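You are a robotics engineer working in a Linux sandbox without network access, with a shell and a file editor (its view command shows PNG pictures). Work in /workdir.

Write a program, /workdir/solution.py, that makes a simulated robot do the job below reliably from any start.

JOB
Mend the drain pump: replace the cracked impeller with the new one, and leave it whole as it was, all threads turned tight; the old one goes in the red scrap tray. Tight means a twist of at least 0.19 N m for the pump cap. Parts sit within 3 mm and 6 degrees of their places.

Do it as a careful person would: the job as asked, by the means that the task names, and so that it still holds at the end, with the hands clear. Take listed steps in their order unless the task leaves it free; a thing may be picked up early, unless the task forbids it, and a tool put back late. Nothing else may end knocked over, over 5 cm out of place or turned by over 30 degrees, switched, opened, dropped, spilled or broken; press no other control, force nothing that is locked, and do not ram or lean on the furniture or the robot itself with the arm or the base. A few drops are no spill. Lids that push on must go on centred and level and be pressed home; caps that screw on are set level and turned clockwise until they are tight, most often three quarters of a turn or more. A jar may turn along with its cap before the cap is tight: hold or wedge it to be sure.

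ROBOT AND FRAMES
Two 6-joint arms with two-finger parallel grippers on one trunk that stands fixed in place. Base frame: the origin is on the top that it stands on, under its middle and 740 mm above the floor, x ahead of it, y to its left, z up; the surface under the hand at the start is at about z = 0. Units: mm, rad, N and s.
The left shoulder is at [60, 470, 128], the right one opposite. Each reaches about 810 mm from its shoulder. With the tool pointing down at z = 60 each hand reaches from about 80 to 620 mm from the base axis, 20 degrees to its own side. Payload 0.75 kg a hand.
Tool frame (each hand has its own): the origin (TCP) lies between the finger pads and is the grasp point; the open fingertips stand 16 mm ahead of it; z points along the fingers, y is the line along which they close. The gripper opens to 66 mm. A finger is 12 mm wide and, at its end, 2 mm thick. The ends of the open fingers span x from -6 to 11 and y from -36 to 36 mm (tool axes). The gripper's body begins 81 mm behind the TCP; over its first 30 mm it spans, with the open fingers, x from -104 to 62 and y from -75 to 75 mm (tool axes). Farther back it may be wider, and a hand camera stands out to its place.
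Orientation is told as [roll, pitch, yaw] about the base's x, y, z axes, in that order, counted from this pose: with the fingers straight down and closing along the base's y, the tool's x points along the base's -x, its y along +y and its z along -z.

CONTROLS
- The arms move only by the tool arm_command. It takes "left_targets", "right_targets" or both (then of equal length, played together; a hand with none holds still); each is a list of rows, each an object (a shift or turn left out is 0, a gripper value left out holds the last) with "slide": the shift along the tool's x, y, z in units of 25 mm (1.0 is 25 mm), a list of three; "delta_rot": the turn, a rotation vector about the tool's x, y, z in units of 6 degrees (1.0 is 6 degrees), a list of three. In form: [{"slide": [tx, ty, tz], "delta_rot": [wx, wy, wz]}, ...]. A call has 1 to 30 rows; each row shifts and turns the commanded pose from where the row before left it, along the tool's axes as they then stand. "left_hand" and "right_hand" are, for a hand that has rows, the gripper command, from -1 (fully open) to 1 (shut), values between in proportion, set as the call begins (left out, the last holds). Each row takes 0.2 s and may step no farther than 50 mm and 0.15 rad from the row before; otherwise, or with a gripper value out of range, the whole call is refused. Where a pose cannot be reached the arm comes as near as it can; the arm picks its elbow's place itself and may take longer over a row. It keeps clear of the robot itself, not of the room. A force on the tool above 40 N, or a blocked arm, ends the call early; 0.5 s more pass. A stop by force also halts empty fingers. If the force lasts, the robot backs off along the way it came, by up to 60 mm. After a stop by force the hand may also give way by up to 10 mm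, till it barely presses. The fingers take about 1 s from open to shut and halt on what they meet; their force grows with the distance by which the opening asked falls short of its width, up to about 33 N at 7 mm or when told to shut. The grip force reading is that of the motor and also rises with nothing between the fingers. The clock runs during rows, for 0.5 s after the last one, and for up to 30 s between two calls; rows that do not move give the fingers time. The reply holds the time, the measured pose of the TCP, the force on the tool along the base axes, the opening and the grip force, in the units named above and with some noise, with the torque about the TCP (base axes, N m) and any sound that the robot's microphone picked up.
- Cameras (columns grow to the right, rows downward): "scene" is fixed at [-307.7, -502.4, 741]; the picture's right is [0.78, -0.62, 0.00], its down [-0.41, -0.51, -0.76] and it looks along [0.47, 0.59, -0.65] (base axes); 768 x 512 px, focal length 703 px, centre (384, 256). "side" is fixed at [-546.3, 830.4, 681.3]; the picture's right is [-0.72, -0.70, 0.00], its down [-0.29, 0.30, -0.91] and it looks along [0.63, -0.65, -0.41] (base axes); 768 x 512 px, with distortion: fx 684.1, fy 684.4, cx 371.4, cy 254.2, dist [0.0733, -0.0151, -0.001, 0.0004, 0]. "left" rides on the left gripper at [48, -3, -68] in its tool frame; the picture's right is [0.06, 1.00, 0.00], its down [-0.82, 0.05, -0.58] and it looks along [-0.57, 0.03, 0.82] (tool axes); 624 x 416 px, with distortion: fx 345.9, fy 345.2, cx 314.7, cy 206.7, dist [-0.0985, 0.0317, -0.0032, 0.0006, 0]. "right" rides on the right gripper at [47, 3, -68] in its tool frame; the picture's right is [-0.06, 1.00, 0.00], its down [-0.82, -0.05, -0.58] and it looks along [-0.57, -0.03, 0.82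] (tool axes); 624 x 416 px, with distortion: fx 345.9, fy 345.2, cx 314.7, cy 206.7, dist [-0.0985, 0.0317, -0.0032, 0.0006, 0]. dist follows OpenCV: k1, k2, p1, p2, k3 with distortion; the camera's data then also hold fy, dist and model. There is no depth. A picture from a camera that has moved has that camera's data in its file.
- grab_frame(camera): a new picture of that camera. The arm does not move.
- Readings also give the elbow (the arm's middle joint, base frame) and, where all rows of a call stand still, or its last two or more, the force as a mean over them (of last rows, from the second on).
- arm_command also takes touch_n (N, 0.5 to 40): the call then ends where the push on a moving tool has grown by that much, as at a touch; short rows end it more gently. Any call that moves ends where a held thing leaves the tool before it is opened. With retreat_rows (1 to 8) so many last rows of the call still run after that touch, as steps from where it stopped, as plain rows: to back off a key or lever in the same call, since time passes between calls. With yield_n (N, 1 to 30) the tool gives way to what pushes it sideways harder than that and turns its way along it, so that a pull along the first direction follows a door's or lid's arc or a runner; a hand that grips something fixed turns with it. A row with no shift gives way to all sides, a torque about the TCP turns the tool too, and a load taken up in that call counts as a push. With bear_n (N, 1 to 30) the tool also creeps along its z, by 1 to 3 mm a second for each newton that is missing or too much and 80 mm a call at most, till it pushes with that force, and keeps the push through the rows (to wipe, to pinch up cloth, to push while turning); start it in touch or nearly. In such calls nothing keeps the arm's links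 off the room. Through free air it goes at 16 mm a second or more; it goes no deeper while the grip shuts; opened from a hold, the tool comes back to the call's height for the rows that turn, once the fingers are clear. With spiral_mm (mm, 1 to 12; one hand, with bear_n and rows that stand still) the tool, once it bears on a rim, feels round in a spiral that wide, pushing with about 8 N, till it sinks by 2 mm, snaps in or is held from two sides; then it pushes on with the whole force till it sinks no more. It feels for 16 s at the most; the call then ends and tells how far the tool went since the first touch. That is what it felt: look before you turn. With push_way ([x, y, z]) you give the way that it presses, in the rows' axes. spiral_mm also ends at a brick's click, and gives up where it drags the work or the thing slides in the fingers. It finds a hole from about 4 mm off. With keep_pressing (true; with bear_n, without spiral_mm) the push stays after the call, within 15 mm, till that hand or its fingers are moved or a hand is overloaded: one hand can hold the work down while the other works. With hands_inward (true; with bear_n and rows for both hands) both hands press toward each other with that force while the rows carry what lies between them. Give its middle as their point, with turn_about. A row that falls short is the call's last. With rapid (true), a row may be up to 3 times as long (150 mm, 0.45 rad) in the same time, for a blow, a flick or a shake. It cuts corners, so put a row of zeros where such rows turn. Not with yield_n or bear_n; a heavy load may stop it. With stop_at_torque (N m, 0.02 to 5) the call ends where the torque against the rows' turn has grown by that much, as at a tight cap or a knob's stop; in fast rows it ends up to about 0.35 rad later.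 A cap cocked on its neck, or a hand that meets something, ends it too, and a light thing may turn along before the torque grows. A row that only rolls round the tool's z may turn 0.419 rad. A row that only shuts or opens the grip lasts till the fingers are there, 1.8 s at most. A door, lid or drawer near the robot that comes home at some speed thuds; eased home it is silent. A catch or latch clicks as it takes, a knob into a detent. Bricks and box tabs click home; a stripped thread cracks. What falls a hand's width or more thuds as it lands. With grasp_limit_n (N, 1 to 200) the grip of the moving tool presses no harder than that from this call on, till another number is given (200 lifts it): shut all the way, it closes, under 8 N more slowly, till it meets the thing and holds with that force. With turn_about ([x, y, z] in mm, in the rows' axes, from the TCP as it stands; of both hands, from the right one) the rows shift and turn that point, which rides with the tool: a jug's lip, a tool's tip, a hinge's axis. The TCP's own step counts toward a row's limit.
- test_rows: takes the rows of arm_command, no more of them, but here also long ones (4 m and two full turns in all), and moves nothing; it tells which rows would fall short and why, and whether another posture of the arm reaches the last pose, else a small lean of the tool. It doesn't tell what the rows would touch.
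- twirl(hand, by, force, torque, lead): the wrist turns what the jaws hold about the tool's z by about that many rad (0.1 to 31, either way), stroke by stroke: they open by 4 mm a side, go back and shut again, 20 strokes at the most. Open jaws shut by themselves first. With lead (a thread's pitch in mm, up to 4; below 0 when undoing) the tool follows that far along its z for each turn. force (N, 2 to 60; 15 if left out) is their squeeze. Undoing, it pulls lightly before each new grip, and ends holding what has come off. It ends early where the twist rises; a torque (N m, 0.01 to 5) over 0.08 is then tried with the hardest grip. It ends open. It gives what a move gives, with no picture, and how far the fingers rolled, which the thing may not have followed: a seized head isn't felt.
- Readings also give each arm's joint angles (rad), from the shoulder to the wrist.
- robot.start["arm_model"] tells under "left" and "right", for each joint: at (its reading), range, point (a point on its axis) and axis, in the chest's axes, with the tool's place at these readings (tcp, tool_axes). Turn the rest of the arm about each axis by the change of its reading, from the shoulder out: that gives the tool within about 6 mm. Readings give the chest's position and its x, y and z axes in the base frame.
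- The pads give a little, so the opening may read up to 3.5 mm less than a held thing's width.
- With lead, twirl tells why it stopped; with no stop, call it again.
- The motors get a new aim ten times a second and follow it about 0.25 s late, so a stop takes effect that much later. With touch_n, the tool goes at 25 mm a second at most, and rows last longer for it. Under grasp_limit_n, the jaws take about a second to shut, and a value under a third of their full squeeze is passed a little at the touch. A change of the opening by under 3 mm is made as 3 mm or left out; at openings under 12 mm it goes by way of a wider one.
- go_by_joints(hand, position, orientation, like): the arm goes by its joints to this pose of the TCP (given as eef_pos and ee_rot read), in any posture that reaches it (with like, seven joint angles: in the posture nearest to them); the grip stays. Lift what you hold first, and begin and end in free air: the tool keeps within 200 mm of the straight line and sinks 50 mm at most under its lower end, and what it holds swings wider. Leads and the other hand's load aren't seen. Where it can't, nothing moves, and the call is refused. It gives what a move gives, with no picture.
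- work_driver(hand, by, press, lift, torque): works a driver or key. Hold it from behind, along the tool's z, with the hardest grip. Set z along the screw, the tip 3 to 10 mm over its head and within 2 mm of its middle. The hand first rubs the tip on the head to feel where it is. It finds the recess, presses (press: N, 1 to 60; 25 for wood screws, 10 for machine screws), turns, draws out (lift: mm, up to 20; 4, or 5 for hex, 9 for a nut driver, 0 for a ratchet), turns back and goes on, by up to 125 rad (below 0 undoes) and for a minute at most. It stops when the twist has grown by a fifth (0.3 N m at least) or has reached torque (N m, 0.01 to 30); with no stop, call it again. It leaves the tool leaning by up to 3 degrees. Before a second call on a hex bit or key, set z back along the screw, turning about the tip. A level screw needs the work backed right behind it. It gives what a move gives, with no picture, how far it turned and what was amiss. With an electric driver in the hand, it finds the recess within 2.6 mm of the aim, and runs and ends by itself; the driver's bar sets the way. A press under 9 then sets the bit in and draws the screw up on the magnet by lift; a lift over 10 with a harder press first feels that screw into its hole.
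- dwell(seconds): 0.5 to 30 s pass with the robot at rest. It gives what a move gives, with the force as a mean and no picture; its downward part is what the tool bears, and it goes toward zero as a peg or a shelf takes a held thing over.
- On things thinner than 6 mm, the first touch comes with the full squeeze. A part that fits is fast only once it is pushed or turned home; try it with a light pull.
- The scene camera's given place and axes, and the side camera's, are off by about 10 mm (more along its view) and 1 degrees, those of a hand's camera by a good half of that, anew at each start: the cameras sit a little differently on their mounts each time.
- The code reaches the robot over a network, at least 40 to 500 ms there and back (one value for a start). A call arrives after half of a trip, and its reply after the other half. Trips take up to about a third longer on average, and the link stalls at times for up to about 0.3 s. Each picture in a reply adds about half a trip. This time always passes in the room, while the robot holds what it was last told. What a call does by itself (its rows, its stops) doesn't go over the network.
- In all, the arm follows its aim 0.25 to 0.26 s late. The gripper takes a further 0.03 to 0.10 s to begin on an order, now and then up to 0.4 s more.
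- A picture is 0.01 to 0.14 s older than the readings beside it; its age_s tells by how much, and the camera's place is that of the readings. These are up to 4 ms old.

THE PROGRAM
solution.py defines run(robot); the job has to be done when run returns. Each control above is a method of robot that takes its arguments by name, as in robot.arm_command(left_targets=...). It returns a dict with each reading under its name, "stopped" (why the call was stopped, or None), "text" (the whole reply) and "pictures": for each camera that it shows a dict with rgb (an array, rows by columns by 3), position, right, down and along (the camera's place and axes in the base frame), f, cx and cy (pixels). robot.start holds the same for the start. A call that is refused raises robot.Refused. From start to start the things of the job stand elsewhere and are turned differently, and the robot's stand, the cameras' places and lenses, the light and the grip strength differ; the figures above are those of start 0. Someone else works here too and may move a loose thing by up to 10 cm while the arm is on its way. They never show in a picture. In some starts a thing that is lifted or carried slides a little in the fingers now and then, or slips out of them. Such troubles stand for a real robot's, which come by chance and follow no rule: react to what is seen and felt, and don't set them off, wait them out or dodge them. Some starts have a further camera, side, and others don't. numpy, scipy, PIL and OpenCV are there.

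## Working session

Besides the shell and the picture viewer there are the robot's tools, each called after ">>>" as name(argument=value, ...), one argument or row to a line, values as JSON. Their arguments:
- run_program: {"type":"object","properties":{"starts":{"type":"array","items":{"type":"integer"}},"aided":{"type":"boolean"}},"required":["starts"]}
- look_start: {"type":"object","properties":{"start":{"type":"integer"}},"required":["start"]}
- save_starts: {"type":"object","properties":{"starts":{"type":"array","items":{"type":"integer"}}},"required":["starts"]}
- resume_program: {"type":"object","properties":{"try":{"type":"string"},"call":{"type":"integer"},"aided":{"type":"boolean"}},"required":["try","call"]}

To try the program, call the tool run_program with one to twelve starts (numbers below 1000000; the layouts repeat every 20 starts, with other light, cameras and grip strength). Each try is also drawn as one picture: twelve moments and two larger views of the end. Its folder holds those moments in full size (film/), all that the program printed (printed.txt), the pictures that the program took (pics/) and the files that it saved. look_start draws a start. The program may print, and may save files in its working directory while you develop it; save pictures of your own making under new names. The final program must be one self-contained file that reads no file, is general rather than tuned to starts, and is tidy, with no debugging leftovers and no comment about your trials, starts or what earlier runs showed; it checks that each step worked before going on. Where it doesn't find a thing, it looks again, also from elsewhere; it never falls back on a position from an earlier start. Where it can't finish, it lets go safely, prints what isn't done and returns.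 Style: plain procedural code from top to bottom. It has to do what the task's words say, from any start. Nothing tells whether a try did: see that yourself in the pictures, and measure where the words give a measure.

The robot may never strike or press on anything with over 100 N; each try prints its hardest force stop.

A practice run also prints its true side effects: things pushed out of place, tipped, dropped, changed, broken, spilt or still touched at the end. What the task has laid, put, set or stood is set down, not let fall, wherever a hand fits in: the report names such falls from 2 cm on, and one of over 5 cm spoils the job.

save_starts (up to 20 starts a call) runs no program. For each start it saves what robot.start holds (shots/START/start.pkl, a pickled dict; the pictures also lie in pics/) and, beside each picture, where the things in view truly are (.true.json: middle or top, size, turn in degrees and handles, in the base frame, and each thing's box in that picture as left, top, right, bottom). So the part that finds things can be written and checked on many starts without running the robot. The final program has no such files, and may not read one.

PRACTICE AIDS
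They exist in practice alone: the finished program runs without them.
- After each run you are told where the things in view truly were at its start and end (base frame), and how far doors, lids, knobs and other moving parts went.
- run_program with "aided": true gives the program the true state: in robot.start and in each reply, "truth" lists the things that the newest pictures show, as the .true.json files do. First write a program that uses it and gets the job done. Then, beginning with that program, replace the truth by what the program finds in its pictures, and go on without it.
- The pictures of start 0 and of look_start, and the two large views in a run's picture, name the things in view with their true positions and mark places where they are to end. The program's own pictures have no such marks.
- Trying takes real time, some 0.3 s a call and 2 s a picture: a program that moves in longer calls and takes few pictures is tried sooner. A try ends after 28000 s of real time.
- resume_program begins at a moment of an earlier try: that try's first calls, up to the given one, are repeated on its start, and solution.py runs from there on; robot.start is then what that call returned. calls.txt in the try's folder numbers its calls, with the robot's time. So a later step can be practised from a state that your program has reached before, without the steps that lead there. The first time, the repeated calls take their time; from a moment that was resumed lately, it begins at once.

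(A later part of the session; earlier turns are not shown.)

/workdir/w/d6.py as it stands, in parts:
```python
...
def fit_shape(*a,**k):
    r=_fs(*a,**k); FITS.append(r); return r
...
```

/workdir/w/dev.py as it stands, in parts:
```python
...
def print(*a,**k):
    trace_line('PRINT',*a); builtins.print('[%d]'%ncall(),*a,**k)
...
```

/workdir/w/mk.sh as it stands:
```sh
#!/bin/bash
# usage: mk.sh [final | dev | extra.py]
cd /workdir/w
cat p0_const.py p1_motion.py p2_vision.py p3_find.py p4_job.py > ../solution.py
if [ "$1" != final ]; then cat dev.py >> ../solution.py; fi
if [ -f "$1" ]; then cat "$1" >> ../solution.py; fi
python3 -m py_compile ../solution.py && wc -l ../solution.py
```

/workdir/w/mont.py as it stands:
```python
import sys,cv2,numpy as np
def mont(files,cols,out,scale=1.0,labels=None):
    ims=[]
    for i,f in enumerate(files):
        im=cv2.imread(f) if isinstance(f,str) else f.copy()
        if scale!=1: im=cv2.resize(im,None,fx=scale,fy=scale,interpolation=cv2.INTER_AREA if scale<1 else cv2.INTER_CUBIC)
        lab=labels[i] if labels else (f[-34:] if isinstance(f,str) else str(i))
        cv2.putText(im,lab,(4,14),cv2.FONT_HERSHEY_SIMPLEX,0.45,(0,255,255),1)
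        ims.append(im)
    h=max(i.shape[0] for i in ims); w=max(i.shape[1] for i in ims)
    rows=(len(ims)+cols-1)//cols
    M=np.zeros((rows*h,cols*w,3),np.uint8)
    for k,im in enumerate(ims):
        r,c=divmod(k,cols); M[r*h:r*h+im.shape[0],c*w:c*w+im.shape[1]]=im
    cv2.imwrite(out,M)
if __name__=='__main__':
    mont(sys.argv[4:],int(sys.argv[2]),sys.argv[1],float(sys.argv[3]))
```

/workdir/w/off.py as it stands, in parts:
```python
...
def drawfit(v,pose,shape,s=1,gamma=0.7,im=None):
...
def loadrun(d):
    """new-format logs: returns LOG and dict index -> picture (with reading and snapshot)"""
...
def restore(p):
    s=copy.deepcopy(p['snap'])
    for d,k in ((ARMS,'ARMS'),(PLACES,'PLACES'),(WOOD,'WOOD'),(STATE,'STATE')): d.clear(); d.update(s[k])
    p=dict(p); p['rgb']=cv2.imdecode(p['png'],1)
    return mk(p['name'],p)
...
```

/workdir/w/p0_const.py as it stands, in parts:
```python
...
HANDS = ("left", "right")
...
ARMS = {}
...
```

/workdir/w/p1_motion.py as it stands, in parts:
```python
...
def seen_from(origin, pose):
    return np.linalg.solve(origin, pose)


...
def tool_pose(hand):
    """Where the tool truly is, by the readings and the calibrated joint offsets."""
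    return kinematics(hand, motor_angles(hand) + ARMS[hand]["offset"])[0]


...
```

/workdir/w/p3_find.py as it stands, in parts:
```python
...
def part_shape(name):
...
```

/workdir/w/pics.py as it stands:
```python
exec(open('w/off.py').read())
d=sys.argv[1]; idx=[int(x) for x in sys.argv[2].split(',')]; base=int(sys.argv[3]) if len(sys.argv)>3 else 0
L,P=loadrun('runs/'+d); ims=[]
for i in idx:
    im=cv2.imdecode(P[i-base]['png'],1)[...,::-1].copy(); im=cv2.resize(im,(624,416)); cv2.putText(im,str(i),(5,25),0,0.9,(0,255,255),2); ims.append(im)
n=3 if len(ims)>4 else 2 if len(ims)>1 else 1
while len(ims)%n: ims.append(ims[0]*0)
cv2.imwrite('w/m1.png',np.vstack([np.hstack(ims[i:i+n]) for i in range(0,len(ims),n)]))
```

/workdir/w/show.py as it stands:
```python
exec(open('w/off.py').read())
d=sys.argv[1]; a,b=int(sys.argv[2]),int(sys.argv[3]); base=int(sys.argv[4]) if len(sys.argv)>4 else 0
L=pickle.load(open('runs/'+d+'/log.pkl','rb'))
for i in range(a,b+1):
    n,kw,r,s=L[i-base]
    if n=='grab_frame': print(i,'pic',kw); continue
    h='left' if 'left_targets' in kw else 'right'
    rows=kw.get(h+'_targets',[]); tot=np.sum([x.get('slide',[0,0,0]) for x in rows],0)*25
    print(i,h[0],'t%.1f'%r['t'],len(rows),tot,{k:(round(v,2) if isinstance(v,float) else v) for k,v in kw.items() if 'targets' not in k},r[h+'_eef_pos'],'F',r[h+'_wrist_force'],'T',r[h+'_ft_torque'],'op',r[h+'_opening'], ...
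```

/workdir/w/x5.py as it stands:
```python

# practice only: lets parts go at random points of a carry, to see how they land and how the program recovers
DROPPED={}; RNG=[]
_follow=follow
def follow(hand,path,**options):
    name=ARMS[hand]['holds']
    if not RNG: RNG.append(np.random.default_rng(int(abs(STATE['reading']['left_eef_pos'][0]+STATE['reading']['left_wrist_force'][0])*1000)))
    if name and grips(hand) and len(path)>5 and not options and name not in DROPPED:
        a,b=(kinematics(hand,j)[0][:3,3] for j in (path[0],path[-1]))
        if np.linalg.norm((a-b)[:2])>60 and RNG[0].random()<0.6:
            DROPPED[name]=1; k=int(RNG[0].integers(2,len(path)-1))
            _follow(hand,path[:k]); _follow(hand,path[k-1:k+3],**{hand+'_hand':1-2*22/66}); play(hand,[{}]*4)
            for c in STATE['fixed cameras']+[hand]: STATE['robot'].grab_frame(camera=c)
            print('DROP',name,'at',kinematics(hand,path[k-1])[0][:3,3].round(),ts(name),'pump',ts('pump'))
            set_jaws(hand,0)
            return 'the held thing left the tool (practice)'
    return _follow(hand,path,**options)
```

```bash
cd /workdir; python3 w/show.py 030_start28 254 266 | grep pic;  python3 w/pics.py 030_start28 254,256,262,265; grep -n "is_seated\|find_in_pump" runs/029_start20/trace.txt | cut -c1-140
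```

```text
255 pic {'camera': 'scene'}
256 pic {'camera': 'side'}
257 pic {'camera': 'left'}
262 pic {'camera': 'left'}
265 pic {'camera': 'left'}
10:  [40 t=64] find_in_pump['left', 'cap'] (261.2 43.4 97.9 | -64.4 tilt 0.0)true(255 39 98 | -66 tilt 0)
15:  [53 t=86] find_in_pump['left', 'cap'] (261.1 43.6 99.1 | 78.2 tilt 0.0)true(255 39 99 | 76 tilt 0)
20:  [70 t=114] find_in_pump['left', 'cap'] (261.2 43.5 100.2 | -139.5 tilt 0.0)true(255 39 100 | -141 tilt 0)
25:  [84 t=138] find_in_pump['left', 'cap'] (261.3 43.4 101.8 | 3.0 tilt 0.0)true(255 39 102 | 1 tilt 0)
30:  [103 t=167] find_in_pump['left', 'cap'] (261.2 43.4 102.8 | 144.8 tilt 0.0)true(255 39 103 | 144 tilt 0)
35:  [117 t=192] find_in_pump['left', 'cap'] (261.0 43.3 103.8 | -74.2 tilt 0.0)true(255 39 104 | -75 tilt 0)
41:  [138 t=223] find_in_pump['left', 'cap'] (261.2 43.6 104.8 | 69.1 tilt 0.0)true(255 39 105 | 66 tilt 0)
52:  [163 t=268] find_in_pump['left', 'strainer'] (260.7 43.7 88.8 | 114.9 tilt 0.0)true(255 39 88 | -66 tilt 0)
61:  [190 t=307] find_in_pump['left', 'cracked impeller'] (261.5 43.1 60.0 | 115.3 tilt 0.0)true(255 39 60 | -66 tilt 0)
81:  [258 t=431] find_in_pump['left', 'new impeller'] Nonetrue(204 296 4 | -108 tilt 0)
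82:  [258 t=431] is_seated['left', 'new impeller'] False true(204 296 4 | -108 tilt 0)
93:  [297 t=487] find_in_pump['left', 'new impeller'] (261.5 42.8 59.9 | 115.0 tilt 0.0)true(255 39 60 | -156 tilt 0)
94:  [297 t=487] is_seated['left', 'new impeller'] True true(255 39 60 | -156 tilt 0)
96:  [298 t=489] find_in_pump['left', 'strainer'] Nonetrue(96 171 0 | -83 tilt 0)
97:  [298 t=489] is_seated['left', 'strainer'] False true(96 171 0 | -83 tilt 0)
109:  [339 t=541] find_in_pump['left', 'strainer'] (260.8 44.1 88.5 | 114.1 tilt 0.0)true(255 40 88 | -66 tilt 0)
110:  [339 t=541] is_seated['left', 'strainer'] True true(255 40 88 | -66 tilt 0)
112:  [340 t=543] find_in_pump['left', 'cap'] Nonetrue(200 169 0 | 115 tilt 0)
125:  [378 t=596] find_in_pump['left', 'cap'] (260.9 43.3 104.6 | -30.7 tilt 0.0)true(255 39 104 | -32 tilt 0)
130:  [392 t=620] find_in_pump['left', 'cap'] (260.9 43.5 103.5 | -171.1 tilt 0.0)true(255 39 103 | -173 tilt 0)
135:  [407 t=645] find_in_pump['left', 'cap'] (260.8 43.5 102.0 | 49.4 tilt 0.0)true(255 39 102 | 46 tilt 0)
140:  [421 t=670] find_in_pump['left', 'cap'] (260.8 43.8 101.0 | -90.9 tilt 0.0)true(255 39 101 | -93 tilt 0)
145:  [436 t=696] find_in_pump['left', 'cap'] (260.9 43.4 100.0 | 128.2 tilt 0.0)true(255 39 100 | 127 tilt 0)
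150:  [449 t=718] find_in_pump['left', 'cap'] (260.8 43.4 98.8 | -12.9 tilt 0.0)true(255 39 98 | -14 tilt 0)
156:  [462 t=738] find_in_pump['left', 'cap'] (260.9 43.3 98.1 | -61.7 tilt 0.0)true(255 39 98 | -63 tilt 0)
162:  [479 t=759] find_in_pump['left', 'cap'] (260.9 43.5 98.4 | -67.3 tilt 0.0)true(255 39 98 | -69 tilt 0)Traceback (most recent call last):
  File "/workdir/w/pics.py", line 5, in <module>
    im=cv2.imdecode(P[i-base]['png'],1)[...,::-1].copy(); im=cv2.resize(im,(624,416)); cv2.putText(im,str(i),(5,25),0,0.9,(0,255,255),2); ims.append(im)
                    ~^^^^^^^^
KeyError: 254
```

View /workdir/w/m1.png

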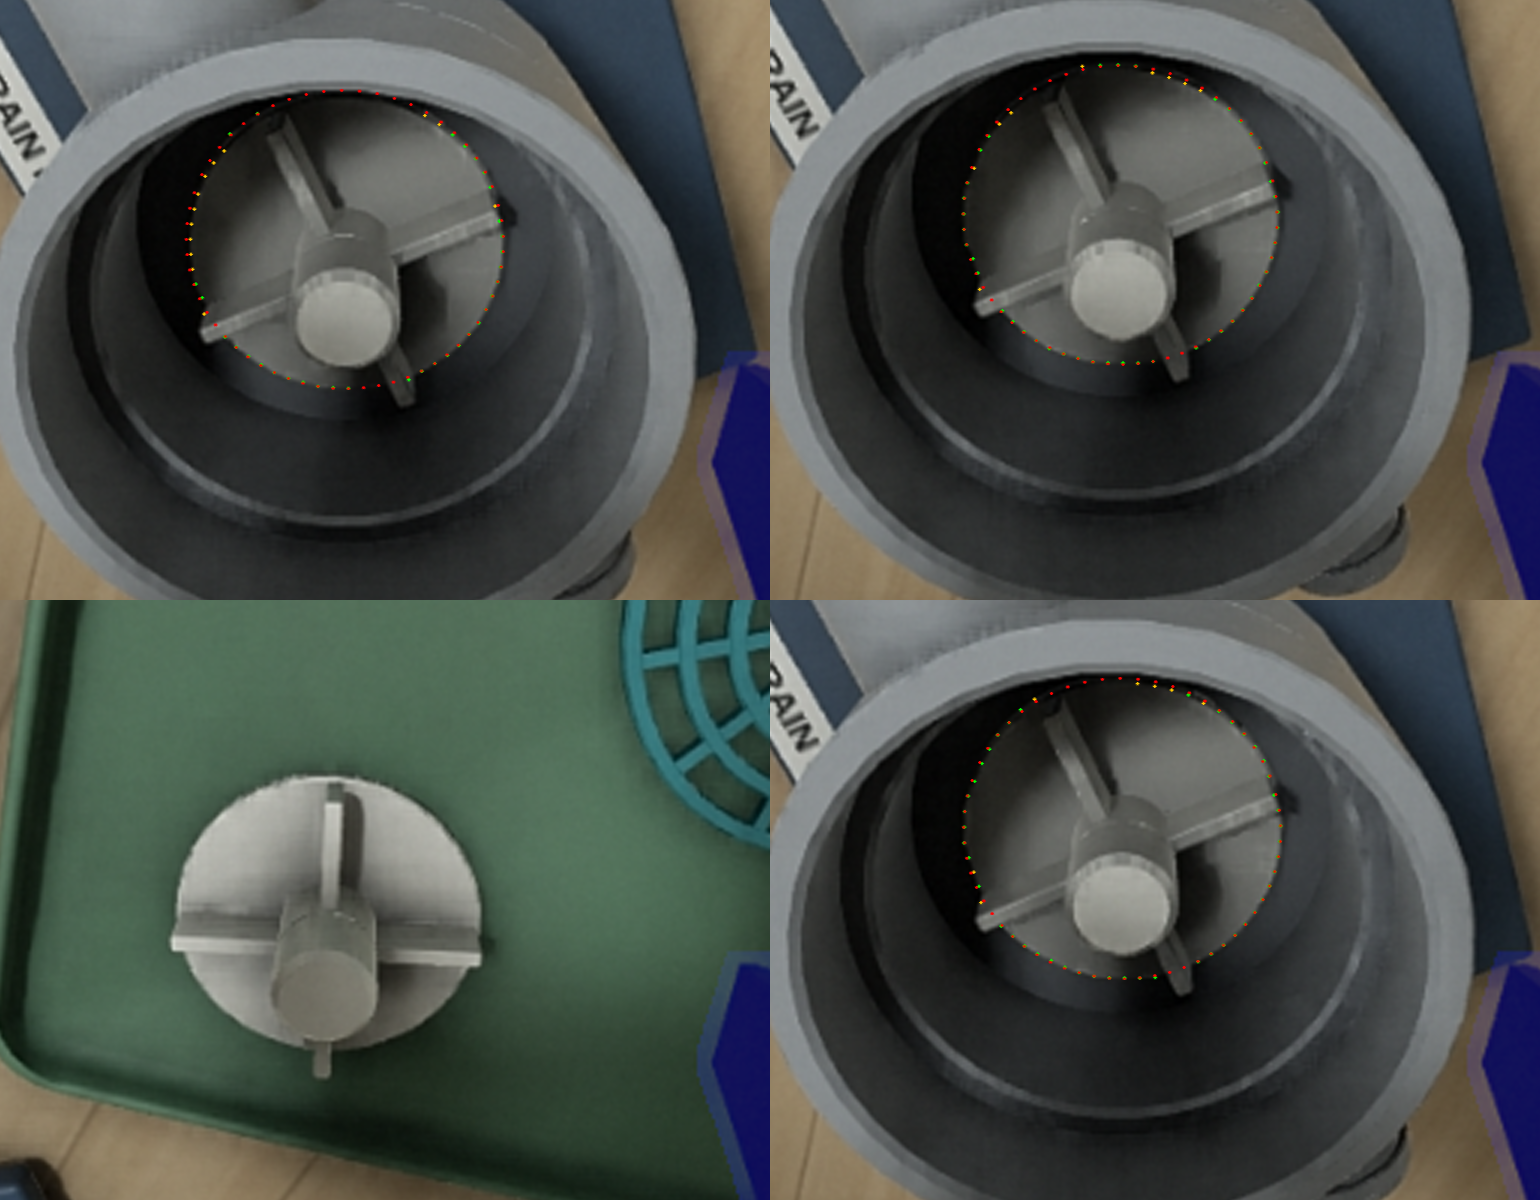

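```bash
cd /workdir; python3 w/pics.py 030_start28 255,257,262,265; grep -n "lay_aside" w/p4_job.py
```

```text
87:def lay_aside(hand, name, pose):
244:            lay_aside(hand, "cap", find_outside(hand, "cap"))
277:        lay_aside(hand, "strainer", find_outside(hand, "strainer"))
310:        lay_aside(hand, name, pose)
```

View /workdir/w/m1.png

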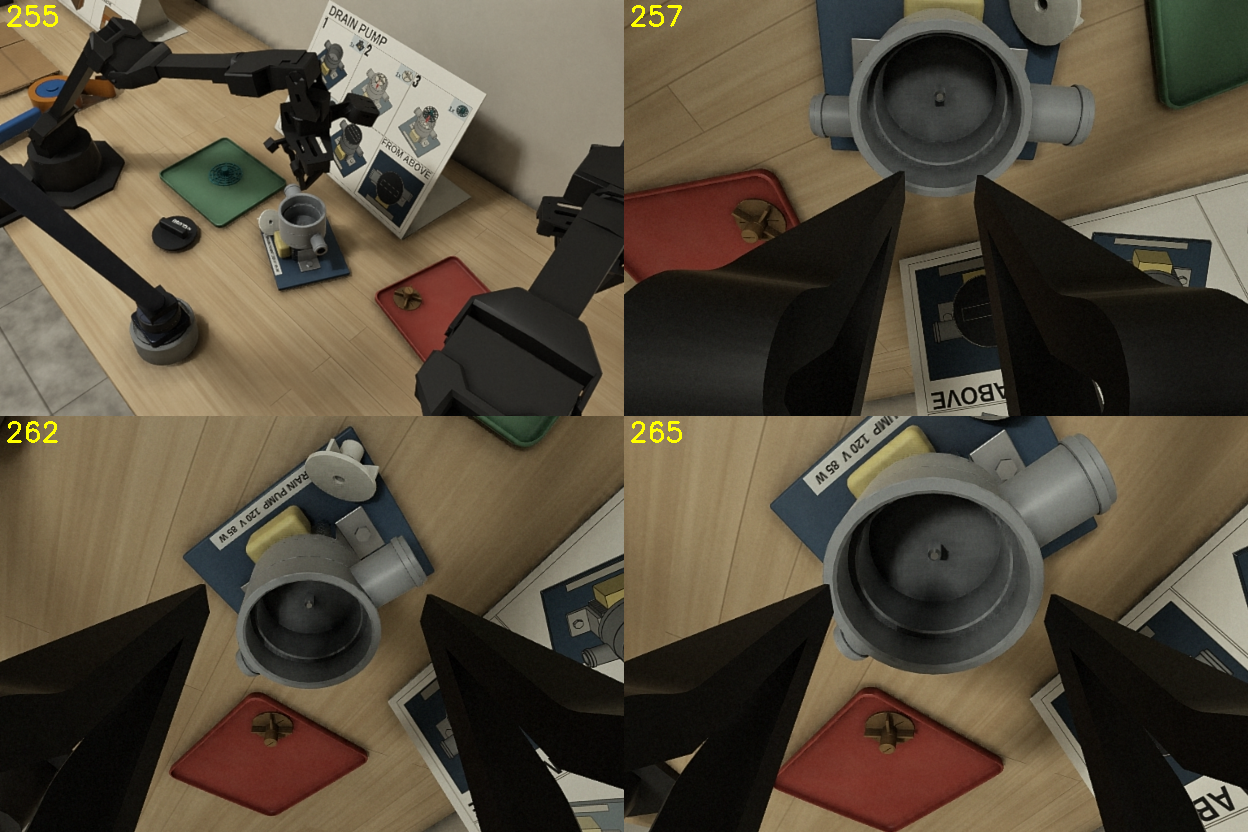

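```bash
cd /workdir/w; ./mk.sh x5.py
```

```text
1431 ../solution.py
```

>>> run_program(
  starts=[34,32,36,39],
  aided=true,
)

```text
start 34: the program ran to its end; ended at 822 s after 560 calls; force stops 0; side effects: none; picture: runs/031_start34/film.png
truly, at the start (base frame, mm): drain pump middle [211.0, 38.0, 54.0], turned -55.0 degrees; new impeller middle [192.0, 230.0, 17.0], turned -90.0 degrees; pump cap middle [211.0, 38.0, 115.0], turned -55.0 degrees; pump scrap top [300.0, -208.0, 4.0], turned -90.0 degrees; pump leaflet middle [516.0, 5.0, 133.0], turned -86.0 degrees; red scrap tray middle [300.0, -208.0, 6.0], turned -90.0 degrees; green spares tray middle [234.0, 275.0, 6.0], turned -90.0 degrees
truly, at the end (base frame, mm): drain pump middle [211.0, 38.0, 54.0], turned -55.0 degrees; new impeller middle [212.0, 38.0, 73.0], turned -53.0 degrees; coin strainer middle [211.0, 38.0, 97.0], turned -55.0 degrees; pump cap middle [211.0, 38.0, 115.0], turned -56.0 degrees; cracked impeller middle [302.0, -210.0, 17.0], turned -45.0 degrees; pump scrap top [300.0, -208.0, 4.0], turned -90.0 degrees; green spares tray middle [234.0, 275.0, 6.0], turned -90.0 degrees; red scrap tray middle [300.0, -208.0, 6.0], turned -90.0 degrees; blue tape gun middle [61.0, 744.0, 29.0], turned 10.0 degrees
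[140] DROP cap at [235. 193. 186.] true(210 273 1 | 130 tilt 12) pump true(211 38 0 | -55 tilt 0)
[141] take cap off: the left arm was stopped: the held thing left the tool (practice)
[168] take cap off: the cap does not sit right in the fingers
[299] DROP new impeller at [180. 190. 186.] true(185 193 4 | -87 tilt 11) pump true(211 38 0 | -55 tilt 0)
[300] put impeller in: the left arm was stopped: the held thing left the tool (practice)
[560] The pump is mended.

start 32: the program ran to its end; ended at 950 s after 620 calls; force stops 0; side effects: none; picture: runs/031_start32/film.png
truly, at the start (base frame, mm): drain pump middle [359.0, 14.0, 54.0], turned -95.0 degrees; new impeller middle [208.0, 279.0, 17.0], turned -122.0 degrees; pump cap middle [359.0, 14.0, 115.0], turned -95.0 degrees; pump scrap top [314.0, -233.0, 4.0], turned -90.0 degrees; red scrap tray middle [314.0, -233.0, 6.0], turned -90.0 degrees; green spares tray middle [268.0, 294.0, 6.0], turned -122.0 degrees; pump leaflet middle [542.0, 40.0, 133.0], turned -90.0 degrees
truly, at the end (base frame, mm): drain pump middle [359.0, 14.0, 54.0], turned -95.0 degrees; new impeller middle [358.0, 14.0, 73.0], turned 174.0 degrees; coin strainer middle [358.0, 13.0, 97.0], turned -96.0 degrees; pump cap middle [359.0, 14.0, 115.0], turned -94.0 degrees; cracked impeller middle [314.0, -231.0, 17.0], turned -47.0 degrees; pump scrap top [314.0, -233.0, 4.0], turned -90.0 degrees; green spares tray middle [268.0, 294.0, 6.0], turned -122.0 degrees; red scrap tray middle [314.0, -233.0, 6.0], turned -90.0 degrees; blue tape gun middle [61.0, 744.0, 29.0], turned 10.0 degrees
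[169] DROP cap at [216. 116. 180.] true(220 120 0 | 130 tilt 0) pump true(359 14 0 | -95 tilt 0)
[170] take cap off: the left arm was stopped: the held thing left the tool (practice)
[220] DROP strainer at [322. 111. 176.] true(323 120 -1 | -89 tilt 11) pump true(359 14 0 | -95 tilt 0)
[221] take strainer out: the left arm was stopped: the held thing left the tool (practice)
[276] DROP cracked impeller at [271.   1. 181.] true(239 -10 0 | -4 tilt 0) pump true(359 14 0 | -95 tilt 0)
[277] scrap old impeller: the left arm was stopped: the held thing left the tool (practice)
[357] DROP new impeller at [233. 227. 180.] true(233 229 3 | -134 tilt 5) pump true(359 14 0 | -95 tilt 0)
[358] put impeller in: the left arm was stopped: the held thing left the tool (practice)
[620] The pump is mended.

start 36: the program ran to its end; ended at 833 s after 529 calls; force stops 0; side effects: none; picture: runs/031_start36/film.png
truly, at the start (base frame, mm): drain pump middle [251.0, 26.0, 54.0], turned -109.0 degrees; new impeller middle [178.0, 279.0, 17.0], turned -105.0 degrees; pump cap middle [251.0, 26.0, 115.0], turned -109.0 degrees; pump scrap top [294.0, -230.0, 4.0], turned -92.0 degrees; pump leaflet middle [488.0, 115.0, 133.0], turned -88.0 degrees; red scrap tray middle [294.0, -230.0, 6.0], turned -92.0 degrees; green spares tray middle [231.0, 311.0, 6.0], turned -105.0 degrees
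truly, at the end (base frame, mm): drain pump middle [251.0, 26.0, 54.0], turned -109.0 degrees; coin strainer middle [251.0, 25.0, 97.0], turned -79.0 degrees; pump cap middle [139.0, 37.0, 18.0], turned -141.0 degrees; cracked impeller middle [295.0, -227.0, 17.0], turned -134.0 degrees; pump scrap top [294.0, -230.0, 4.0], turned -92.0 degrees; red scrap tray middle [294.0, -230.0, 6.0], turned -92.0 degrees; green spares tray middle [231.0, 313.0, 6.0], turned -105.0 degrees; pump leaflet middle [488.0, 115.0, 133.0], turned -88.0 degrees
[167] DROP strainer at [249. 168. 185.] true(249 162 -1 | -93 tilt 10) pump true(251 26 0 | -109 tilt 0)
[168] take strainer out: the left arm was stopped: the held thing left the tool (practice)
[243] DROP cracked impeller at [268. -83. 182.] true(273 -91 0 | -132 tilt 0) pump true(251 26 0 | -109 tilt 0)
[244] scrap old impeller: the right arm was stopped: the held thing left the tool (practice)
[300] put impeller in: the new impeller does not sit right in the fingers
[307] DROP new impeller at [207. 164. 184.] true(229 178 0 | -148 tilt 0) pump true(251 26 0 | -109 tilt 0)
[437] DROP cap at [198.  91. 183.] true(139 37 -17 | -141 tilt 150) pump true(251 26 0 | -109 tilt 0)
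[438] screw cap on: the left arm was stopped: the held thing left the tool (practice)
[465] screw cap on: the fingers missed the cap
[488] screw cap on: the fingers missed the cap
[509] screw cap on: the fingers missed the cap
[529] screw cap on: the fingers missed the cap
[529] Not done: screw cap on, tidy up

start 39: the program ran to its end; ended at 907 s after 544 calls; force stops 0; side effects: none; picture: runs/031_start39/film.png
truly, at the start (base frame, mm): drain pump middle [190.0, 3.0, 54.0], turned -127.0 degrees; new impeller middle [266.0, 218.0, 17.0], turned -82.0 degrees; pump cap middle [190.0, 3.0, 115.0], turned -127.0 degrees; pump scrap top [328.0, -263.0, 4.0], turned -90.0 degrees; pump leaflet middle [549.0, -69.0, 133.0], turned -95.0 degrees; red scrap tray middle [328.0, -263.0, 6.0], turned -90.0 degrees; green spares tray middle [302.0, 268.0, 6.0], turned -82.0 degrees
truly, at the end (base frame, mm): drain pump middle [190.0, 3.0, 54.0], turned -127.0 degrees; new impeller middle [190.0, 3.0, 73.0], turned 142.0 degrees; coin strainer middle [189.0, 2.0, 97.0], turned -127.0 degrees; pump cap middle [190.0, 3.0, 115.0], turned -126.0 degrees; cracked impeller middle [326.0, -265.0, 17.0], turned -140.0 degrees; pump scrap top [328.0, -263.0, 4.0], turned -90.0 degrees; green spares tray middle [302.0, 268.0, 6.0], turned -82.0 degrees; red scrap tray middle [328.0, -263.0, 6.0], turned -90.0 degrees; blue tape gun middle [111.0, 694.0, 29.0], turned 10.0 degrees; pump leaflet middle [549.0, -69.0, 133.0], turned -95.0 degrees
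[146] DROP cap at [168. 104. 184.] true(169 101 -3 | 130 tilt 12) pump true(190 3 0 | -127 tilt 0)
[147] take cap off: the left arm was stopped: the held thing left the tool (practice)
[278] DROP new impeller at [229.  79. 184.] true(246 195 2 | -149 tilt 11) pump true(190 3 0 | -127 tilt 0)
[279] put impeller in: the left arm was stopped: the held thing left the tool (practice)
[544] The pump is mended.
```

```bash
cd /workdir; grep -n -B8 -A16 "new impeller does not sit right" runs/031_start36/trace.txt | cut -c1-230 | head -50; grep -n -B10 -A12 "cap does not sit right" runs/031_start34/trace.txt | cut -c1-230 | head -40
```

```text
107-  [280 t=470] is_seated['left', 'new impeller'] False true(178 279 4 | -105 tilt 0)
108-  [283 t=475] find_pump['left'] (251.4 29.3 0.0 | 71.0 tilt 0.0) true(251 26 0 | -109 tilt 0) off=[ 0.01 -0.33  0.28 -1.32  0.29  1.22]
109-  [288 t=481] find_outside['left', 'new impeller'] (177.0 281.5 3.9 | -15.2 tilt 0.0)true(178 279 4 | -105 tilt 0)
110-  [288 t=481] > pick_up['left', 'new impeller']
111-    [294 t=491] take_hold['left', 'new impeller'] tool(178.9 280.2 36.2 | -15.6 tilt 0.2) F=[-0.2, -0.7, 5.0] T=[-0.01, 0.01, 0.03] op=13.7 tcp in part [ 2.16 -0.01 32.35] tilt [ 0.16 -0.01]
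112-    [296 t=495] measure_hold['left'] tcp in part [ 2.58 -0.03 30.98] tilt [0.15 0.  ] held(174.5 284.3 152.5 | -15.0 tilt 0.2)true(177 282 151 | -105 tilt 0)
113-  [296 t=495] > insert['left', 10.0]
114-    [300 t=502] fit_part['new impeller'] NONE
115:    [300 t=502] measure_hold['left'] RAISED Trouble('the new impeller does not sit right in the fingers')
116:  [300 t=502] insert['left', 10.0] RAISED Trouble('the new impeller does not sit right in the fingers')
117:[300 t=502] put_impeller_in[] RAISED Trouble('the new impeller does not sit right in the fingers')
118:PRINT put impeller in: the new impeller does not sit right in the fingers
119-[301 t=504] > set_down['left']
120-      [303] !! ['heard: thud']
121-PRINT DROP new impeller at [207. 164. 184.] true(229 178 0 | -148 tilt 0) pump true(251 26 0 | -109 tilt 0)
122-  [308 t=511] move['left']{'step': 30} RAISED Trouble('the left arm was stopped: the held thing left the tool (practice)')
123-[308 t=511] set_down['left'] RAISED Trouble('the left arm was stopped: the held thing left the tool (practice)')
124-[312 t=525] > put_impeller_in[]
125-  [312 t=525] find_in_pump['left', 'new impeller'] Nonetrue(229 178 0 | -148 tilt 0)
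126-  [312 t=525] is_seated['left', 'new impeller'] False true(229 178 0 | -148 tilt 0)
127-  [315 t=530] find_pump['left'] (251.2 29.5 0.0 | 71.0 tilt 0.0) true(251 26 0 | -109 tilt 0) off=[ 0.01 -0.33  0.27 -1.3   0.31  1.2 ]
128-  [321 t=537] find_outside['left', 'new impeller'] (228.8 180.7 0.8 | 32.9 tilt 0.0)true(229 178 0 | -148 tilt 0)
129-  [321 t=537] > pick_up['left', 'new impeller']
130-    [327 t=546] take_hold['left', 'new impeller'] tool(229.3 179.0 32.7 | -57.1 tilt 0.1) F=[1.8, -1.7, 4.6] T=[0.07, 0.15, -0.02] op=13.7 tcp in part [ 0.03 -1.68 31.91] tilt [-0.08 -0.06]
131-    [329 t=550] measure_hold['left'] tcp in part [-0.01 -2.12 31.24] tilt [-0.11 -0.08] held(226.4 183.7 151.4 | 32.9 tilt 0.5)true(227 180 150 | -154 tilt 0)
132-  [329 t=550] > insert['left', 10.0]
133-    [333 t=555] measure_hold['left'] tcp in part [-0.03 -2.14 30.95] tilt [-0.16 -0.04] held(252.2 28.6 121.8 | -19.8 tilt 0.1)true(251 25 120 | 153 tilt 0)
134-    [345 t=571] ease_down['left'] left 1.9 tool(251.0 27.5 92.9 | -109.8 tilt 0.4) F=[-1.1, 6.5, 5.6] T=[-0.16, 0.01, 0.07] op=13.7 held(251.8 29.4 61.9 | -19.8 tilt 0.3)
55-  [148 t=223] find_room['left', 'cap'] [249.4  451.97   0.  ]
56-  [148 t=223] find_in_pump['left', 'cap'] Nonetrue(210 273 1 | 130 tilt 12)
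57-  [148 t=223] find_cap['left'] unscrewed 989.0
58-  [153 t=232] fit_part['cap'] NONE
59-  [153 t=232] fit_leaning['cap'] LEANING (212.2 273.6 11.5 | 131.5 tilt 12.4)true(210 273 1 | 130 tilt 12)
60-  [153 t=232] find_outside['left', 'cap'] (212.2 273.6 11.5 | 131.5 tilt 12.4)true(210 273 1 | 130 tilt 12)
61-  [159 t=240] find_room['left', 'cap'] [249.4  451.97   0.  ]
62-  [159 t=240] > pick_up['left', 'cap']
63-    [166 t=254] take_hold['left', 'cap'] tool(216.9 279.0 46.7 | -47.9 tilt 0.2) F=[1.4, -2.3, 7.5] T=[0.04, 0.35, -0.02] op=14.5 tcp in part [-0.02  7.53 34.37] tilt [ 1.58 12.27]
64-    [168 t=257] fit_part['cap'] NONE
65:    [168 t=257] measure_hold['left'] RAISED Trouble('the cap does not sit right in the fingers')
66:  [168 t=257] pick_up['left', 'cap'] RAISED Trouble('the cap does not sit right in the fingers')
67:[168 t=257] take_cap_off[] RAISED Trouble('the cap does not sit right in the fingers')
68:PRINT take cap off: the cap does not sit right in the fingers
69-[168 t=257] > set_down['left']
70-  [172 t=265] press['left', 3.0] tool(248.8 444.7 41.7 | -6.2 tilt 12.4) F=[0.1, -0.2, 2.9] T=[0.0, 0.18, 0.06] op=12.9 held(249.5 452.1 7.3 | 173.6 tilt 0.2)
71-[174 t=270] > take_cap_off[]
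72-  [176 t=272] find_room['left', 'cap'] [259.4  291.97   0.  ]
73-  [176 t=272] find_in_pump['left', 'cap'] Nonetrue(247 439 0 | 174 tilt 0)
74-  [176 t=272] find_cap['left'] unscrewed 989.0
75-  [182 t=284] find_outside['left', 'cap'] (249.4 443.9 -0.8 | 175.8 tilt 0.0)true(247 439 0 | 174 tilt 0)
76-  [185 t=289] find_room['left', 'cap'] [259.4  291.97   0.  ]
77-  [185 t=289] > pick_up['left', 'cap']
78-    [193 t=301] take_hold['left', 'cap'] tool(248.4 443.7 33.9 | -4.4 tilt 0.6) F=[0.8, 0.2, 1.4] T=[-0.03, -0.08, -0.01] op=12.9 tcp in part [ 0.94  0.11 34.73] tilt [0.52 0.18]
79-    [195 t=305] measure_hold['left'] tcp in part [ 1.14  0.02 34.81] tilt [0.48 0.15] held(246.0 444.6 149.1 | 175.6 tilt 0.9)true(243 439 149 | 174 tilt 1)
80-  [195 t=305] > set_down['left']
```

```bash
cd /workdir; cat > w/d16.py <<'E'
exec(open('w/off.py').read())
import glob
# match shares of the held new impeller in all hold measurements
ims=[]
for d in sorted(glob.glob('runs/029_*')+glob.glob('runs/03[01]_*')):
    L,P=loadrun(d)
    for i,p in P.items():
        h=p['name']
        if h in HANDS and p['snap']['ARMS'][h]['holds'] and 10.5<p['r'][h+'_opening']<17.5:
            name=p['snap']['ARMS'][h]['holds']
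            v=restore(p); tool=tool_pose(h)
            seen,_,counts=fit_shape(v,seen_from(v['pose'],tool@ARMS[h]['hold']),part_shape(name),[3,3,3,.02,.02,.001],(24,16,8,4,2.5,2))
            share=counts[:,0].max()/max(counts[0,1],20)
            if share<0.75:
                print(d,i,name,counts.tolist(),'%.2f'%share)
                if name=='new impeller': ims.append(drawfit(v,seen,part_shape(name),2)[0:500,330:930])
while len(ims)%3: ims.append(ims[0]*0)
cv2.imwrite('w/m1.png',np.vstack([np.hstack(ims[i:i+3]) for i in range(0,min(len(ims),6),3)]))
E
python3 w/d16.py
```

```text
runs/029_start22 181 cracked impeller [[10, 41], [29, 41]] 0.71
runs/029_start25 189 cracked impeller [[18, 39], [29, 39]] 0.74
runs/029_start26 175 cracked impeller [[16, 40], [26, 40]] 0.65
runs/029_start26 218 cracked impeller [[27, 41], [22, 41]] 0.66
runs/029_start38 241 new impeller [[31, 42], [13, 42]] 0.74
runs/029_start38 305 new impeller [[31, 42], [19, 42]] 0.74
runs/030_start23 143 cap [[30, 41]] 0.73
runs/030_start23 267 new impeller [[30, 42], [10, 42]] 0.71
runs/030_start27 144 cap [[23, 32]] 0.72
runs/030_start28 149 cap [[29, 41]] 0.71
runs/030_start28 251 new impeller [[27, 41], [12, 41]] 0.66
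runs/030_start34 172 strainer [[24, 41], [26, 40], [19, 38]] 0.63
runs/031_start32 245 strainer [[26, 38], [28, 38], [26, 36]] 0.74
runs/031_start32 470 cap [[22, 31]] 0.71
runs/031_start34 168 cap [[14, 39]] 0.36
runs/031_start34 293 new impeller [[29, 40], [12, 40]] 0.72
runs/031_start34 331 new impeller [[26, 38], [16, 38]] 0.68
runs/031_start36 266 cracked impeller [[24, 40], [23, 40]] 0.60
runs/031_start36 300 new impeller [[20, 40], [0, 40]] 0.50
runs/031_start39 140 cap [[29, 42]] 0.69
runs/031_start39 423 cap [[28, 42]] 0.67
```

View /workdir/w/m1.png

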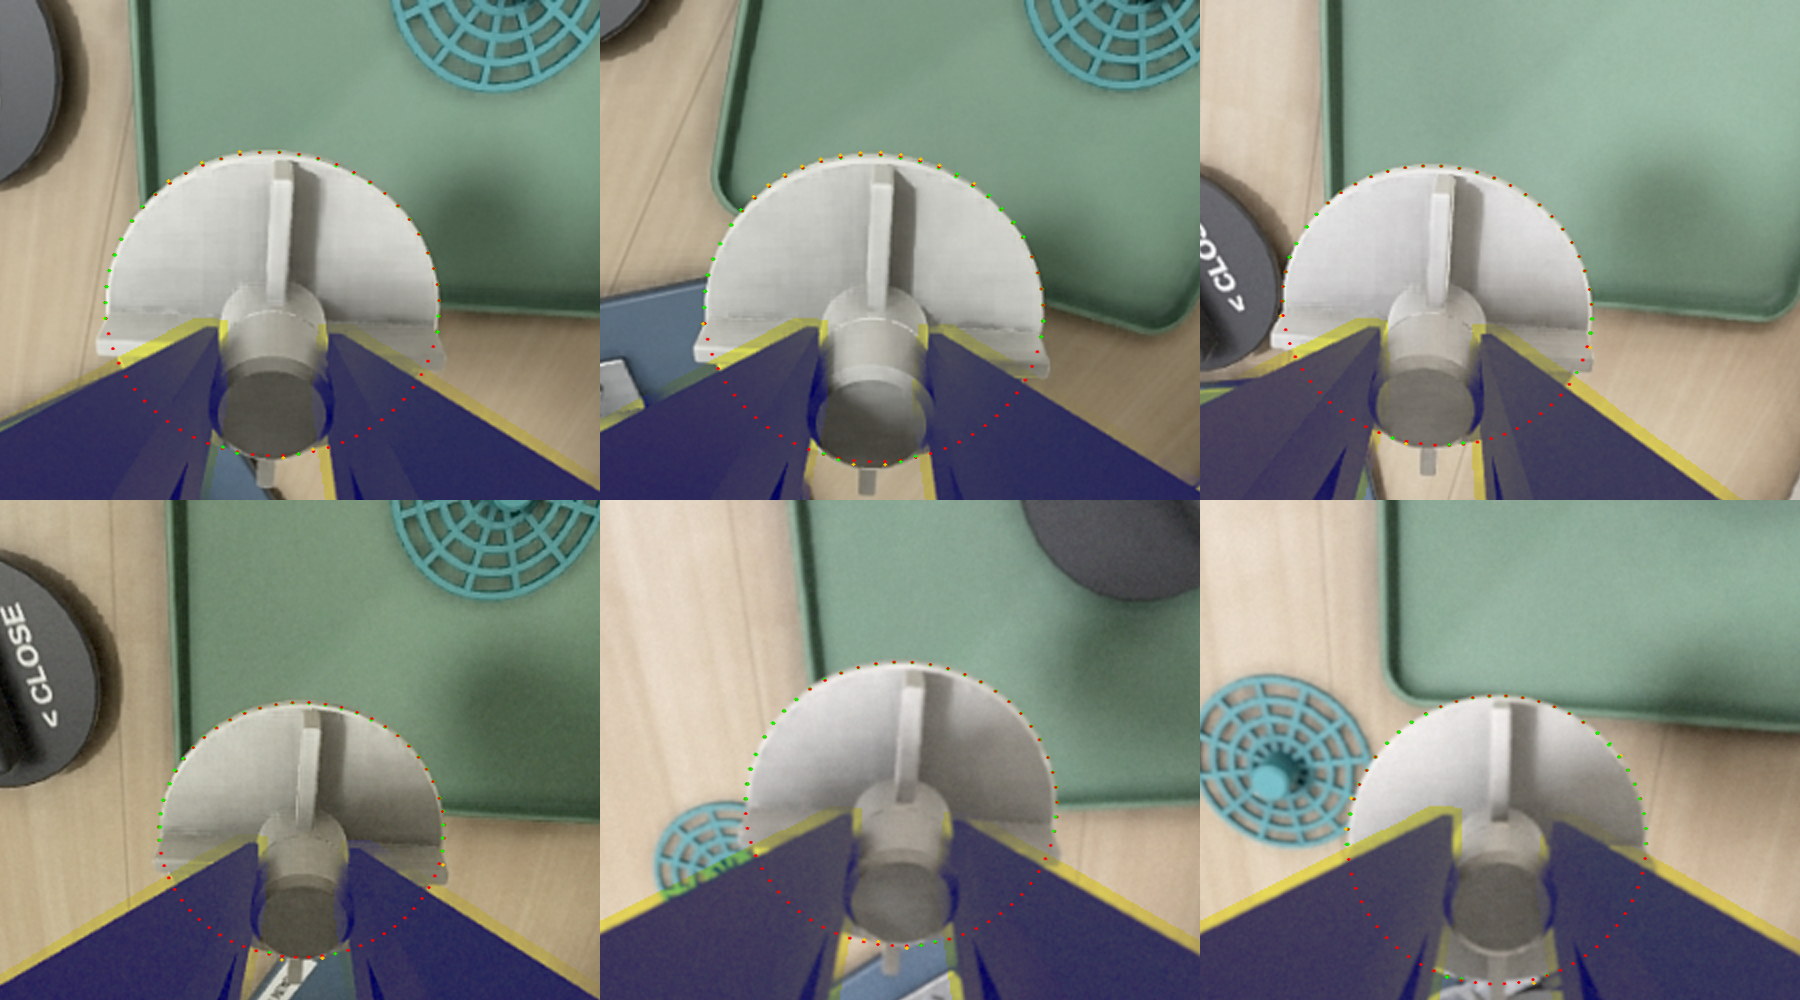

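```bash
cd /workdir; cat > w/d17.py <<'E'
exec(open('w/off.py').read())
ims=[]
for d,i in (('031_start36',300),('031_start36',333),('031_start36',266),('031_start39',423),('031_start34',168),('030_start34',172)):
    L,P=loadrun('runs/'+d); p=P[i]; h=p['name']; name=p['snap']['ARMS'][h]['holds']
    v=restore(p); tool=tool_pose(h)
    seen,_,counts=fit_shape(v,seen_from(v['pose'],tool@ARMS[h]['hold']),part_shape(name),[3,3,3,.02,.02,.001],(24,16,8,4,2.5,2))
    ims.append(drawfit(v,seen,part_shape(name),2)[0:560,330:930])
cv2.imwrite('w/m1.png',np.vstack([np.hstack(ims[i:i+3]) for i in range(0,min(len(ims),6),3)]))
E
python3 w/d17.py
```

```text
(no output)
```

View /workdir/w/m1.png

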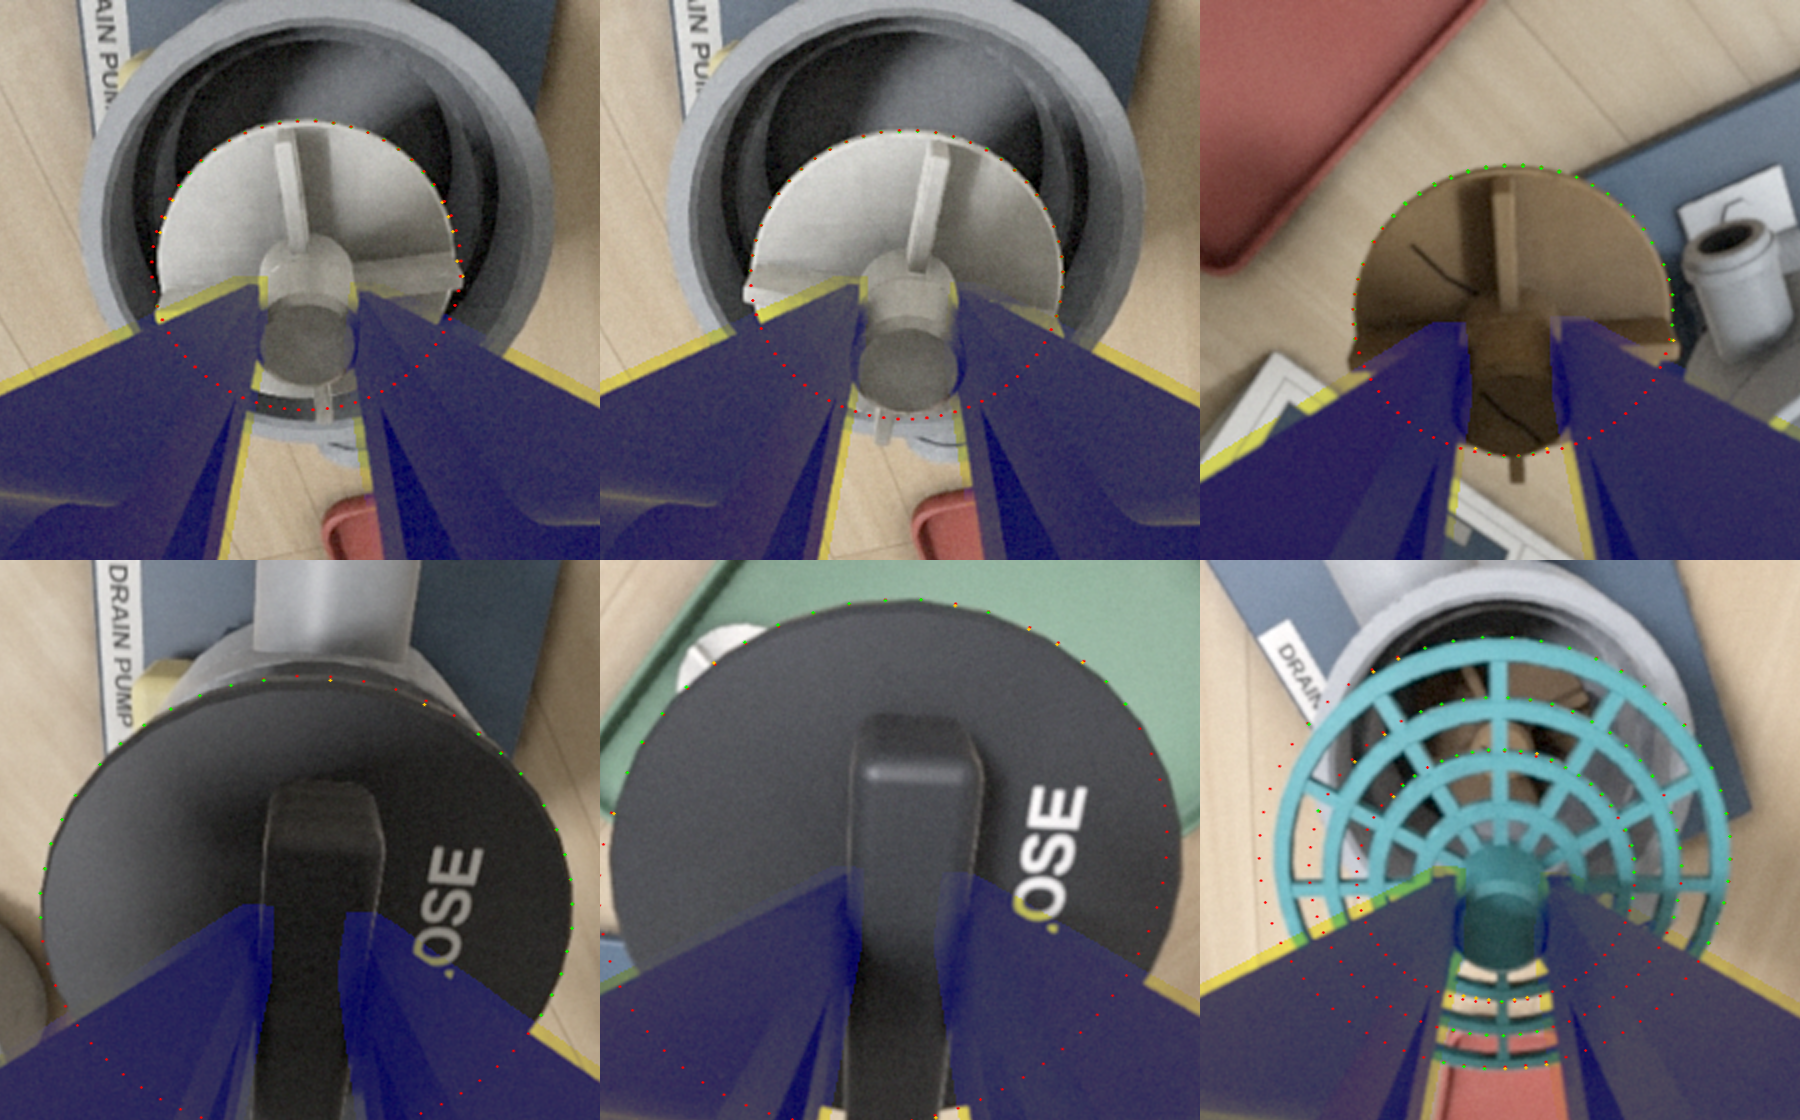

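```bash
cd /workdir; grep -H "measure_hold" runs/0[23]*/trace.txt | grep -E "tilt ([3-9]|[1-9][0-9])\)$|RAISED" | cut -c6-220
```

```text
020_start10/trace.txt:  [119 t=202] measure_hold['left'] tcp in part [-0.68  0.08 34.2 ] tilt [-0.37 -0.23] held(243.8 39.8 122.4 | 145.6 tilt 1.5)true(245 40 120 | 145 tilt 3)
020_start6/trace.txt:    [333 t=480] measure_hold['left'] RAISED Trouble('the cap does not sit right in the fingers')
020_start9/trace.txt:    [145 t=228] measure_hold['left'] tcp in part [-2.31 -0.2  23.06] tilt [ 1.46 -0.33] held(202.1 -6.4 137.5 | 111.8 tilt 0.9)true(214 -1 136 | -67 tilt 3)
021_start14/trace.txt:    [320 t=480] measure_hold['left'] RAISED Trouble('the cap does not sit right in the fingers')
021_start35/trace.txt:    [403 t=674] measure_hold['left'] tcp in part [ 0.61 -1.14 21.83] tilt [-0.27 -0.24] held(257.9 126.6 159.9 | 1.6 tilt 0.8)true(255 123 153 | -90 tilt 6)
021_start35/trace.txt:    [406 t=678] measure_hold['left'] tcp in part [ 0.8  -1.19 21.73] tilt [-0.51 -0.28] held(359.8 40.3 120.1 | 14.8 tilt 0.6)true(356 36 113 | -77 tilt 6)
022_start24/trace.txt:  [131 t=249] measure_hold['left'] tcp in part [-0.42  0.57 35.08] tilt [-0.24  0.13] held(287.8 10.9 139.5 | -177.5 tilt 1.0)true(288 8 137 | -178 tilt 3)
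022_start24/trace.txt:    [368 t=646] measure_hold['left'] RAISED Trouble('the cap does not sit right in the fingers')
026_start20/trace.txt:    [521 t=786] measure_hold['left'] RAISED Trouble('the cap does not sit right in the fingers')
028_start21/trace.txt:    [201 t=342] measure_hold['left'] tcp in part [-1.98  0.09 26.22] tilt [-21.32  -0.09] held(315.8 29.2 162.3 | -86.8 tilt 21.6)true(309 20 145 | -105 tilt 23)
030_start21/trace.txt:  [147 t=256] measure_hold['left'] tcp in part [-0.66  0.06 33.3 ] tilt [-0.05 -0.42] held(314.1 26.3 142.1 | 166.1 tilt 1.7)true(307 21 138 | 166 tilt 3)
030_start27/trace.txt:    [382 t=527] measure_hold['left'] tcp in part [ 0.16  0.11 24.96] tilt [-12.18  -0.25] held(267.7 151.3 158.7 | -85.3 tilt 12.7)true(273 155 147 | -55 tilt 13)
030_start31/trace.txt:  [142 t=234] measure_hold['left'] tcp in part [-1.56  0.16 36.58] tilt [-0.46 -0.04] held(244.5 14.7 140.6 | 133.7 tilt 1.3)true(245 8 138 | 133 tilt 3)
030_start34/trace.txt:    [172 t=258] measure_hold['left'] tcp in part [-2.32  0.76 28.07] tilt [0.51 0.51] held(217.6 43.7 157.0 | 126.1 tilt 0.6)true(211 39 149 | -50 tilt 5)
031_start32/trace.txt:    [245 t=378] measure_hold['left'] tcp in part [ 1.12 -1.42 23.61] tilt [ 0.52 -0.11] held(313.7 120.7 156.4 | 1.6 tilt 0.4)true(318 122 150 | -91 tilt 11)
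031_start32/trace.txt:    [378 t=583] measure_hold['left'] tcp in part [ 2.02 -0.42 31.01] tilt [ 0.33 -0.45] held(225.5 233.4 153.4 | -43.3 tilt 0.8)true(231 233 151 | -134 tilt 3)
031_start34/trace.txt:    [168 t=257] measure_hold['left'] RAISED Trouble('the cap does not sit right in the fingers')
031_start34/trace.txt:    [331 t=507] measure_hold['left'] tcp in part [-2.63 -0.01 32.67] tilt [12.55  0.2 ] held(189.3 195.8 151.1 | 90.7 tilt 12.3)true(184 194 145 | -87 tilt 11)
031_start36/trace.txt:    [190 t=314] measure_hold['left'] tcp in part [-0.64  0.12 27.14] tilt [-9.4  -0.03] held(247.4 169.1 156.7 | -106.5 tilt 9.9)true(247 164 150 | -95 tilt 9)
031_start36/trace.txt:    [300 t=502] measure_hold['left'] RAISED Trouble('the new impeller does not sit right in the fingers')
031_start39/trace.txt:    [169 t=288] measure_hold['left'] tcp in part [ 0.07  0.47 36.62] tilt [11.1   1.95] held(173.9 104.8 147.2 | 131.5 tilt 11.3)true(168 105 138 | 131 tilt 12)
031_start39/trace.txt:    [312 t=524] measure_hold['left'] tcp in part [ 2.07  0.15 35.2 ] tilt [-10.2   -0.27] held(245.0 196.4 148.3 | 2.7 tilt 10.5)true(245 194 141 | -149 tilt 11)
```

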